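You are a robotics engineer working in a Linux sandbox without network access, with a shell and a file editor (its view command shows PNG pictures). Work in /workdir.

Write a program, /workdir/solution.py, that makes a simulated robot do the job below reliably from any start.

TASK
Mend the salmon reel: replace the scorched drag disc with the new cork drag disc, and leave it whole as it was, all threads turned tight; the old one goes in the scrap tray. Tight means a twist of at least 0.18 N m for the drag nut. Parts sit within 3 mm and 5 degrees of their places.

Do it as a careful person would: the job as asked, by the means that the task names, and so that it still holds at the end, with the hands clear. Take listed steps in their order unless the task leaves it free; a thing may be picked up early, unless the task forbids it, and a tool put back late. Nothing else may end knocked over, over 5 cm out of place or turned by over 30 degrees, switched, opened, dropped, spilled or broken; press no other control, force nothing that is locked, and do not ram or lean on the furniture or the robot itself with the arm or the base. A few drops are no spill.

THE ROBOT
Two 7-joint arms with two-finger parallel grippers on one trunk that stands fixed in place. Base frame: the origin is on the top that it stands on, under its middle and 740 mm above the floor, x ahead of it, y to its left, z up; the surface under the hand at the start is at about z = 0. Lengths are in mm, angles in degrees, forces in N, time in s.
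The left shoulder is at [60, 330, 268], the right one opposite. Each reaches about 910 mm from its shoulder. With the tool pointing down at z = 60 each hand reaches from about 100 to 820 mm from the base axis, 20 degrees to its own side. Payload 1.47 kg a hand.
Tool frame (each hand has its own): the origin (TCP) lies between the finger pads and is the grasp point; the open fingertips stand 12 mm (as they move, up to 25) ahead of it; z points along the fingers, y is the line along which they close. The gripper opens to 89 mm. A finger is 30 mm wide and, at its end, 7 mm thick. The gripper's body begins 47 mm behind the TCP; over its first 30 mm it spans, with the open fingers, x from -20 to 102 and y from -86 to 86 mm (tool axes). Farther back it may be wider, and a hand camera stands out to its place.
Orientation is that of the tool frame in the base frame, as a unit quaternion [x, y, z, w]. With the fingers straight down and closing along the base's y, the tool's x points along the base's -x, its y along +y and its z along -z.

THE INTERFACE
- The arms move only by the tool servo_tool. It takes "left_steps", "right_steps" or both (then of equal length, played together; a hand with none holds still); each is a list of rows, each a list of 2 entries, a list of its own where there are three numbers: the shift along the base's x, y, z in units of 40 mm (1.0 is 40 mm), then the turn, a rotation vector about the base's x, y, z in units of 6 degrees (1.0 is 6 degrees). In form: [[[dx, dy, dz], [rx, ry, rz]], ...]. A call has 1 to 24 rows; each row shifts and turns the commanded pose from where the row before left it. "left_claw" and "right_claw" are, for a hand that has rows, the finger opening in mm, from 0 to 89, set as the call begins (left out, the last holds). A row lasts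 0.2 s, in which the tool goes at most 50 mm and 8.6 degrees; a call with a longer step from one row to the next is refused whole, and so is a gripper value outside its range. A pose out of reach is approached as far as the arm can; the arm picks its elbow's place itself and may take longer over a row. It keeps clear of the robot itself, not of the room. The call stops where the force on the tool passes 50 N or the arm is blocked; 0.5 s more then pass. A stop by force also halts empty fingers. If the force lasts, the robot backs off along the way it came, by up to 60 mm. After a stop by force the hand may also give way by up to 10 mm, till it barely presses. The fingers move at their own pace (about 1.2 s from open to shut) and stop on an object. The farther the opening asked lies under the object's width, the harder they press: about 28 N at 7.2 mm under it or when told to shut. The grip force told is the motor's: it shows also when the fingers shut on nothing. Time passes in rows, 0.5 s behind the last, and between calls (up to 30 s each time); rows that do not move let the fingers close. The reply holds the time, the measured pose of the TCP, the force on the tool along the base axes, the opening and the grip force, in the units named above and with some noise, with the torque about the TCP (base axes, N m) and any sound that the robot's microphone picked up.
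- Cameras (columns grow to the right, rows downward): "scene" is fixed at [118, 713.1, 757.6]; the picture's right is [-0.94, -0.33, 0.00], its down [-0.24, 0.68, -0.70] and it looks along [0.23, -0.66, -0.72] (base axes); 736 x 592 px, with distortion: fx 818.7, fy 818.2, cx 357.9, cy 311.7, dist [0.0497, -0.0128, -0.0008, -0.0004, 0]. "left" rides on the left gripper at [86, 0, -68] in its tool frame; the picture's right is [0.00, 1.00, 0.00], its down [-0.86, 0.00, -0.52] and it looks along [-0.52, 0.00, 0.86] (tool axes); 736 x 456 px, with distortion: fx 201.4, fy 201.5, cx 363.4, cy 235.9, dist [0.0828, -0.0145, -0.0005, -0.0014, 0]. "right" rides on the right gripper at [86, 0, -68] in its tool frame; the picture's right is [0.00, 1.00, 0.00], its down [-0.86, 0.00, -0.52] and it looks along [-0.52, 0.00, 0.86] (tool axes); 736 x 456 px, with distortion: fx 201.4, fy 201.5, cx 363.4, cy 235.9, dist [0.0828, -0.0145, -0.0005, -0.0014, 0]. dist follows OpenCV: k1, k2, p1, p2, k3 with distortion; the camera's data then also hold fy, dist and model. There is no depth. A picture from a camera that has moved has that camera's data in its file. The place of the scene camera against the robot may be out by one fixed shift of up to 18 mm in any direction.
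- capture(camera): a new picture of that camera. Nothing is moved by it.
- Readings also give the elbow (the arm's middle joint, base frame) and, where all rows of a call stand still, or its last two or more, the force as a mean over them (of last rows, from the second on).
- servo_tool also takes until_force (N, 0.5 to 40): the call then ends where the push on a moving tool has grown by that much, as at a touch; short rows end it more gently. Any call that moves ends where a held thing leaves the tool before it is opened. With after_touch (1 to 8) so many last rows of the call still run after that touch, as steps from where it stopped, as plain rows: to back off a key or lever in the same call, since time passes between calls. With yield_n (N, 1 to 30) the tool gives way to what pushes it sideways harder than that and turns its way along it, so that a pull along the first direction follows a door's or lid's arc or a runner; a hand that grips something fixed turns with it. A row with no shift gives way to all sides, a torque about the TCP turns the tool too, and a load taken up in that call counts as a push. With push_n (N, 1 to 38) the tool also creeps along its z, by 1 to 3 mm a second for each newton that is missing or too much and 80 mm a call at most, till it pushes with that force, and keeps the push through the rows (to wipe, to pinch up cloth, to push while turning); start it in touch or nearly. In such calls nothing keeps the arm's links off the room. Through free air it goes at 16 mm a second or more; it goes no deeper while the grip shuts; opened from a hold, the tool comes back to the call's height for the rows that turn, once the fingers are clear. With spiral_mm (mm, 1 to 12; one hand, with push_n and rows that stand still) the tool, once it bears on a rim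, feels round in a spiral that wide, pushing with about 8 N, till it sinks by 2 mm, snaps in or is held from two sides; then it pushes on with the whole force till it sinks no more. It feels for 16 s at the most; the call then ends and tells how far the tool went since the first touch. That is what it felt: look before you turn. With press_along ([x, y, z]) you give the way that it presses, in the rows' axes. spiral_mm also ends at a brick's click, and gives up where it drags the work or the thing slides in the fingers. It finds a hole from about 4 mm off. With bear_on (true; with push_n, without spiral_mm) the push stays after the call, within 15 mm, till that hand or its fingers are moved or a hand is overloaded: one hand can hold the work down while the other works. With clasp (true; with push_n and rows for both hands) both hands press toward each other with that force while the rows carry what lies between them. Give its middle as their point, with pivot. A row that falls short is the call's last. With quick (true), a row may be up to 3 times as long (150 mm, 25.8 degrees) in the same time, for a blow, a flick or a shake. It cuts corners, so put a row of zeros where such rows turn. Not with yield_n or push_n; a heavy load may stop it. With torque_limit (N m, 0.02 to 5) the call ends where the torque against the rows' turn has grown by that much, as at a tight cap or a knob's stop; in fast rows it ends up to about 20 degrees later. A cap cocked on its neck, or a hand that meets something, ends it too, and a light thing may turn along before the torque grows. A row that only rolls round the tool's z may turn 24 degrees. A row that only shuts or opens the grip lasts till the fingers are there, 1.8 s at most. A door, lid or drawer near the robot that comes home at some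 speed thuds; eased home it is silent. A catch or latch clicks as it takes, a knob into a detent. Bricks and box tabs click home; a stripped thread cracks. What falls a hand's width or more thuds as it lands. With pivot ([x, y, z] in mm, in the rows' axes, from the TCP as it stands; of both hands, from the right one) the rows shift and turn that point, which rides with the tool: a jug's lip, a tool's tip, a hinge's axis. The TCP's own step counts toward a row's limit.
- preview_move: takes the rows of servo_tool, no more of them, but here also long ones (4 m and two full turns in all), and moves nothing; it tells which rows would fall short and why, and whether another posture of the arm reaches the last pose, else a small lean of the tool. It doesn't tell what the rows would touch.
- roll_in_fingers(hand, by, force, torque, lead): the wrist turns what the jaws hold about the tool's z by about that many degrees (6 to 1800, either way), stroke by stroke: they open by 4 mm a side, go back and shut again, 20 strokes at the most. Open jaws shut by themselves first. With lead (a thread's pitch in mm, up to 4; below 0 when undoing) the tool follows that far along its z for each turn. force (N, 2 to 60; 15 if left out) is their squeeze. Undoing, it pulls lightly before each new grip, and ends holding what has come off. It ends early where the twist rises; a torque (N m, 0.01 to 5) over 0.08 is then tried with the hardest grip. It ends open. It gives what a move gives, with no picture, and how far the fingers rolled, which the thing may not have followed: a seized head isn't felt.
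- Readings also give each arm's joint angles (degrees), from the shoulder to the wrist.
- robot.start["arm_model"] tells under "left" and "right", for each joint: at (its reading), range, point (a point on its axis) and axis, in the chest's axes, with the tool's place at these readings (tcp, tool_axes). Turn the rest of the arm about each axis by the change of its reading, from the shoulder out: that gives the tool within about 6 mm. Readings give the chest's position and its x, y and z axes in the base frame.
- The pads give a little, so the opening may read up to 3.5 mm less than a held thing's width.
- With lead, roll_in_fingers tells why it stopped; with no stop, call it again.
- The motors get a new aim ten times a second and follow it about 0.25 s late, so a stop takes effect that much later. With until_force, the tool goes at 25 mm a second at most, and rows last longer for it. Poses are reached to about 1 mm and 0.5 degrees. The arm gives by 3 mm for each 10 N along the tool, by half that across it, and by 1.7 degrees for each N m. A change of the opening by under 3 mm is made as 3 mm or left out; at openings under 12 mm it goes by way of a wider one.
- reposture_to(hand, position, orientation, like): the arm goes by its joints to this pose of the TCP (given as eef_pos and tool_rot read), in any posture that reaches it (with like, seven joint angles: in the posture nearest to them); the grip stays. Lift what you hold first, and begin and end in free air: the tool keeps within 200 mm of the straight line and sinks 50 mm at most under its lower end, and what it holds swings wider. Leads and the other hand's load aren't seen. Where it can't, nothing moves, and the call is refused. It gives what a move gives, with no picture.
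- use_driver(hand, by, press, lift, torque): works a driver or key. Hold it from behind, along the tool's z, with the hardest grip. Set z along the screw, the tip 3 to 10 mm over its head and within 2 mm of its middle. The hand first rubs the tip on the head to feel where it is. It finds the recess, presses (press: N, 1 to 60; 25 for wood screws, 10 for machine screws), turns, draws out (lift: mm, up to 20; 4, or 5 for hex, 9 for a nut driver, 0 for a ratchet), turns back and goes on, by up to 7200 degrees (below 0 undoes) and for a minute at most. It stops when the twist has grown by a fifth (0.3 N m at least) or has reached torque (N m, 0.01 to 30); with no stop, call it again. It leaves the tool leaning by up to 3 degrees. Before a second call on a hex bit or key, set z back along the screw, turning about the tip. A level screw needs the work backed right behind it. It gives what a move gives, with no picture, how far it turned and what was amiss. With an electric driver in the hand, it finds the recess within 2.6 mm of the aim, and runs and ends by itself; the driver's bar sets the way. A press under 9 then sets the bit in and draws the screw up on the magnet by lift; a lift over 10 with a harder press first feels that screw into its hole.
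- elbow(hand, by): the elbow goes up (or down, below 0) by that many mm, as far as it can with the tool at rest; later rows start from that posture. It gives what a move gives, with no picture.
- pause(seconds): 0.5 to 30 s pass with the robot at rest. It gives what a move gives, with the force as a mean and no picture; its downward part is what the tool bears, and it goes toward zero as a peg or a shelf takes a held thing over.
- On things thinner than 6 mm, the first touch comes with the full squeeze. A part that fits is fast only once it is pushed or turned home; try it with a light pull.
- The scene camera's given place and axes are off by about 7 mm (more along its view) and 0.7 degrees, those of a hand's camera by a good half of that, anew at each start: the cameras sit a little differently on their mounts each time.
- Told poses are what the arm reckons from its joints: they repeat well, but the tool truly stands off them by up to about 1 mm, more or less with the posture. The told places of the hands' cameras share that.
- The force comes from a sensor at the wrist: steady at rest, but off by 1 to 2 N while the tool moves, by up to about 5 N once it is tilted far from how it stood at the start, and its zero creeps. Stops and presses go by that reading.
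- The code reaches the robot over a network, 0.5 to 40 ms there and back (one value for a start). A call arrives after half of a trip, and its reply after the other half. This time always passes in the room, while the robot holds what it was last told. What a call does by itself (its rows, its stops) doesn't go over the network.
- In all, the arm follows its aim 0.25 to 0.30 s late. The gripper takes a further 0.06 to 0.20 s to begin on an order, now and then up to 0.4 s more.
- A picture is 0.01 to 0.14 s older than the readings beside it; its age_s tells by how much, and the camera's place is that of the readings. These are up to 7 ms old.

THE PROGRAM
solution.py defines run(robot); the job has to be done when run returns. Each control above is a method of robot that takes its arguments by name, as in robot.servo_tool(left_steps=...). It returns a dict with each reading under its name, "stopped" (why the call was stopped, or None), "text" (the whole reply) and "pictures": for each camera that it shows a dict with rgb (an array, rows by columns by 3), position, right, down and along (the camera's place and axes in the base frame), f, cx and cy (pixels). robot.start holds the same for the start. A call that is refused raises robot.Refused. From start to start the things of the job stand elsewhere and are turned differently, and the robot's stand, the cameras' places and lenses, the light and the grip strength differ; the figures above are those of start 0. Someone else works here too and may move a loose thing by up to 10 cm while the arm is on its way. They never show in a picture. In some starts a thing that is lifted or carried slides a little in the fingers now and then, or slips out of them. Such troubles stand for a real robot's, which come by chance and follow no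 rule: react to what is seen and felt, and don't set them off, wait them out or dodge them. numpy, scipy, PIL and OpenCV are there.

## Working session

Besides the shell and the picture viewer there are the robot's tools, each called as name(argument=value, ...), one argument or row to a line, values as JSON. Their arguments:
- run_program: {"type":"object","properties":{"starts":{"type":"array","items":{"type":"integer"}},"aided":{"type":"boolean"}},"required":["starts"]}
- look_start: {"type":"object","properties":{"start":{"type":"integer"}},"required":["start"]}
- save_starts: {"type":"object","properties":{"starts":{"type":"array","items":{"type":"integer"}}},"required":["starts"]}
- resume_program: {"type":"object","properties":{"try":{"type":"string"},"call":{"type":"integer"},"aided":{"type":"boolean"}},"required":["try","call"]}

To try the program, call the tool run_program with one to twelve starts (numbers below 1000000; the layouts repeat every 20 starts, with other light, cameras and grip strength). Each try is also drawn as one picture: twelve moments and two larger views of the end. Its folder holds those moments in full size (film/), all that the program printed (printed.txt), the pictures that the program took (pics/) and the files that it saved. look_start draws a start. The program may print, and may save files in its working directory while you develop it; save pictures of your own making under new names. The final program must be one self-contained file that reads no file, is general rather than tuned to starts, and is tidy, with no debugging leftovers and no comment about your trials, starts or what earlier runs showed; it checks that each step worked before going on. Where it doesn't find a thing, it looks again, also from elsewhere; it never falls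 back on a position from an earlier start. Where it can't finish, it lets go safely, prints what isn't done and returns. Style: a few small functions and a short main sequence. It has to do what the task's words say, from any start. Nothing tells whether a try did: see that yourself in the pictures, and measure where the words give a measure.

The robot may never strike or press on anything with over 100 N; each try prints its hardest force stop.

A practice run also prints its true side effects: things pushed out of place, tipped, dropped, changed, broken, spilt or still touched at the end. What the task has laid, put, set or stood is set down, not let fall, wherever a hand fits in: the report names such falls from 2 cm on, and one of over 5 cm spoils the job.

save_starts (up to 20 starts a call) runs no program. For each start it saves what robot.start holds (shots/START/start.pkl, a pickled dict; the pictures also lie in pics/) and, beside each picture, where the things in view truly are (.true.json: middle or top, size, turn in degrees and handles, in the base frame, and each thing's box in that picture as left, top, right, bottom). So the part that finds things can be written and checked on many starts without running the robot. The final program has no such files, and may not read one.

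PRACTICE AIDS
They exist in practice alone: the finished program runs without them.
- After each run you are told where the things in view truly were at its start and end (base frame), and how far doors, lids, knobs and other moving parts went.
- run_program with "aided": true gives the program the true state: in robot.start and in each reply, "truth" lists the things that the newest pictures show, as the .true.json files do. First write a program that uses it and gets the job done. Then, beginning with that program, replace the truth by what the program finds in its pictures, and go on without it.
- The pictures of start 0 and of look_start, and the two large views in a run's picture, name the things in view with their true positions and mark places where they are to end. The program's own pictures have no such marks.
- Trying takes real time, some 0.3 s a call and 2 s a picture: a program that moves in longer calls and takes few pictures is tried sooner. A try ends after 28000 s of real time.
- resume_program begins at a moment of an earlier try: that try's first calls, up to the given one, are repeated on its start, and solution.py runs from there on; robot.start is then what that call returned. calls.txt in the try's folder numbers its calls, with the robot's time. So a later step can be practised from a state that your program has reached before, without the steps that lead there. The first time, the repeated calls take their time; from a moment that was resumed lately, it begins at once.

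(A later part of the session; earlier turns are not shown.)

resume_program(
  try="049_start122",
  call=498,
  aided=true,
)

```text
start 122: the program ran to its end; ended at 1011 s after 20 calls; force stops 0; side effects: reel knob is still touched; picture: runs/051_start122/film.png
truly, at the start (base frame, mm): cork drag disc middle [187.0, 292.0, 18.0], turned -107.0 degrees; reel spool middle [210.0, 50.0, 64.0], turned -90.0 degrees; thrust collar middle [210.0, 50.0, 84.0], turned -90.0 degrees; drag nut middle [210.0, 50.0, 101.0], turned -90.0 degrees; reel scrap top [280.0, -260.0, 4.0], turned -90.0 degrees; reel leaflet middle [487.0, 59.0, 133.0], turned -90.0 degrees; disc rest middle [187.0, 292.0, 7.0], turned -107.0 degrees; scrap tray middle [280.0, -260.0, 11.0], turned -90.0 degrees
truly, at the end (base frame, mm): cork drag disc middle [210.0, 50.0, 37.0], turned -180.0 degrees; reel spool middle [210.0, 50.0, 65.0], turned -90.0 degrees; thrust collar middle [210.0, 50.0, 84.0], turned -113.0 degrees; drag nut middle [210.0, 50.0, 101.0], turned 58.0 degrees; scorched drag disc middle [281.0, -261.0, 9.0], turned -90.0 degrees; reel scrap top [280.0, -260.0, 4.0], turned -90.0 degrees; reel leaflet middle [487.0, 59.0, 133.0], turned -90.0 degrees; disc rest middle [187.0, 292.0, 7.0], turned -107.0 degrees; scrap tray middle [280.0, -260.0, 11.0], turned -90.0 degrees
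[('cork drag disc', [210.0, 50.0, 37.0], 0), ('reel spool', [210.0, 50.0, 65.0], 0), ('thrust collar', [210.0, 50.0, 84.0], 0), ('drag nut', [210.0, 50.0, 101.0], 0), ('scrap tray', [280.0, -260.0, 11.0], 0), ('disc rest', [187.0, 292.0, 7.0], 0)]
undoing twists [-0.31, -0.3, -0.31, -0.16, -0.31, -0.36, -0.4, -0.34]
```

resume_program(
  try="049_start126",
  call=499,
  aided=true,
)

```text
start 126: the program ran to its end; ended at 1021 s after 19 calls; force stops 0; side effects: reel knob is still touched; picture: runs/052_start126/film.png
truly, at the start (base frame, mm): cork drag disc middle [193.0, 204.0, 18.0], turned -87.0 degrees; reel spool middle [160.0, 50.0, 64.0], turned -90.0 degrees; thrust collar middle [160.0, 50.0, 84.0], turned -90.0 degrees; drag nut middle [160.0, 50.0, 101.0], turned -90.0 degrees; reel scrap top [230.0, -260.0, 4.0], turned -90.0 degrees; reel leaflet middle [485.0, -56.0, 133.0], turned -99.0 degrees; disc rest middle [193.0, 204.0, 7.0], turned -87.0 degrees; scrap tray middle [230.0, -260.0, 11.0], turned -90.0 degrees
truly, at the end (base frame, mm): cork drag disc middle [160.0, 50.0, 37.0], turned -45.0 degrees; reel spool middle [160.0, 50.0, 65.0], turned -90.0 degrees; thrust collar middle [160.0, 50.0, 84.0], turned -101.0 degrees; drag nut middle [160.0, 50.0, 101.0], turned 60.0 degrees; scorched drag disc middle [231.0, -261.0, 9.0], turned -89.0 degrees; reel scrap top [230.0, -260.0, 4.0], turned -90.0 degrees; disc rest middle [193.0, 204.0, 7.0], turned -87.0 degrees; reel leaflet middle [485.0, -56.0, 133.0], turned -99.0 degrees; scrap tray middle [230.0, -260.0, 11.0], turned -90.0 degrees
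[('cork drag disc', [160.0, 50.0, 37.0], 0), ('reel spool', [160.0, 50.0, 65.0], 0), ('thrust collar', [160.0, 50.0, 84.0], 0), ('drag nut', [160.0, 50.0, 101.0], 0), ('scrap tray', [230.0, -260.0, 11.0], 0), ('disc rest', [193.0, 204.0, 7.0], 0)]
undoing twists [-0.48, -0.43, -0.41, -0.4, -0.19, -0.33, -0.5, -0.38]
```

resume_program(
  try="049_start130",
  call=494,
  aided=true,
)

```text
start 130: the program ran to its end; ended at 1022 s after 20 calls; force stops 0; side effects: reel knob is still touched; picture: runs/053_start130/film.png
truly, at the start (base frame, mm): cork drag disc middle [215.0, 408.0, 18.0], turned -114.0 degrees; reel spool middle [160.0, 150.0, 64.0], turned -90.0 degrees; drag nut middle [160.0, 150.0, 101.0], turned -90.0 degrees; reel scrap top [230.0, -160.0, 4.0], turned -90.0 degrees; reel leaflet middle [479.0, 127.0, 133.0], turned -80.0 degrees; scrap tray middle [230.0, -160.0, 11.0], turned -90.0 degrees; disc rest middle [215.0, 408.0, 7.0], turned -114.0 degrees
truly, at the end (base frame, mm): cork drag disc middle [160.0, 150.0, 37.0], turned 130.0 degrees; reel spool middle [160.0, 150.0, 65.0], turned -90.0 degrees; thrust collar middle [160.0, 150.0, 84.0], turned -90.0 degrees; drag nut middle [160.0, 150.0, 101.0], turned 60.0 degrees; scorched drag disc middle [229.0, -160.0, 9.0], turned -88.0 degrees; reel scrap top [230.0, -160.0, 4.0], turned -90.0 degrees; disc rest middle [215.0, 408.0, 7.0], turned -114.0 degrees; reel leaflet middle [479.0, 127.0, 133.0], turned -80.0 degrees; scrap tray middle [230.0, -160.0, 11.0], turned -90.0 degrees
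[('cork drag disc', [160.0, 150.0, 37.0], 0), ('reel spool', [160.0, 150.0, 65.0], 0), ('thrust collar', [160.0, 150.0, 84.0], 0), ('drag nut', [160.0, 150.0, 101.0], 0), ('scrap tray', [230.0, -160.0, 11.0], 0), ('disc rest', [215.0, 408.0, 7.0], 0)]
undoing twists [-0.43, -0.31, -0.41, -0.2, -0.34, -0.17, -0.09, -0.08]
```

```bash
cd /workdir && cp dev/final.py solution.py && for d in runs/049*; do cmp solution.py $d/solution.py || echo DIFFERS $d; done; cmp solution.py dev/main.py && echo "restored, identical to the tested file"; grep -c "def run" solution.py; grep -nE "truth|imwrite|pickle|open\(" solution.py; tail -12 solution.py
```

```text
restored, identical to the tested file
1
        ("put back the thrust collar", lambda: job.bring(job.right, COLLAR, job.fit)),
        ("screw the drag nut tight", job.tighten_nut),
    ]
    for done, (_, step) in enumerate(steps):
        try:
            step()
        except (Trouble, robot.Refused) as trouble:
            print(f"Stopped: {trouble}. Not done: {'; '.join(name for name, _ in steps[done:])}.")
            break
    else:
        print("The reel is mended.")
    job.withdraw()
```

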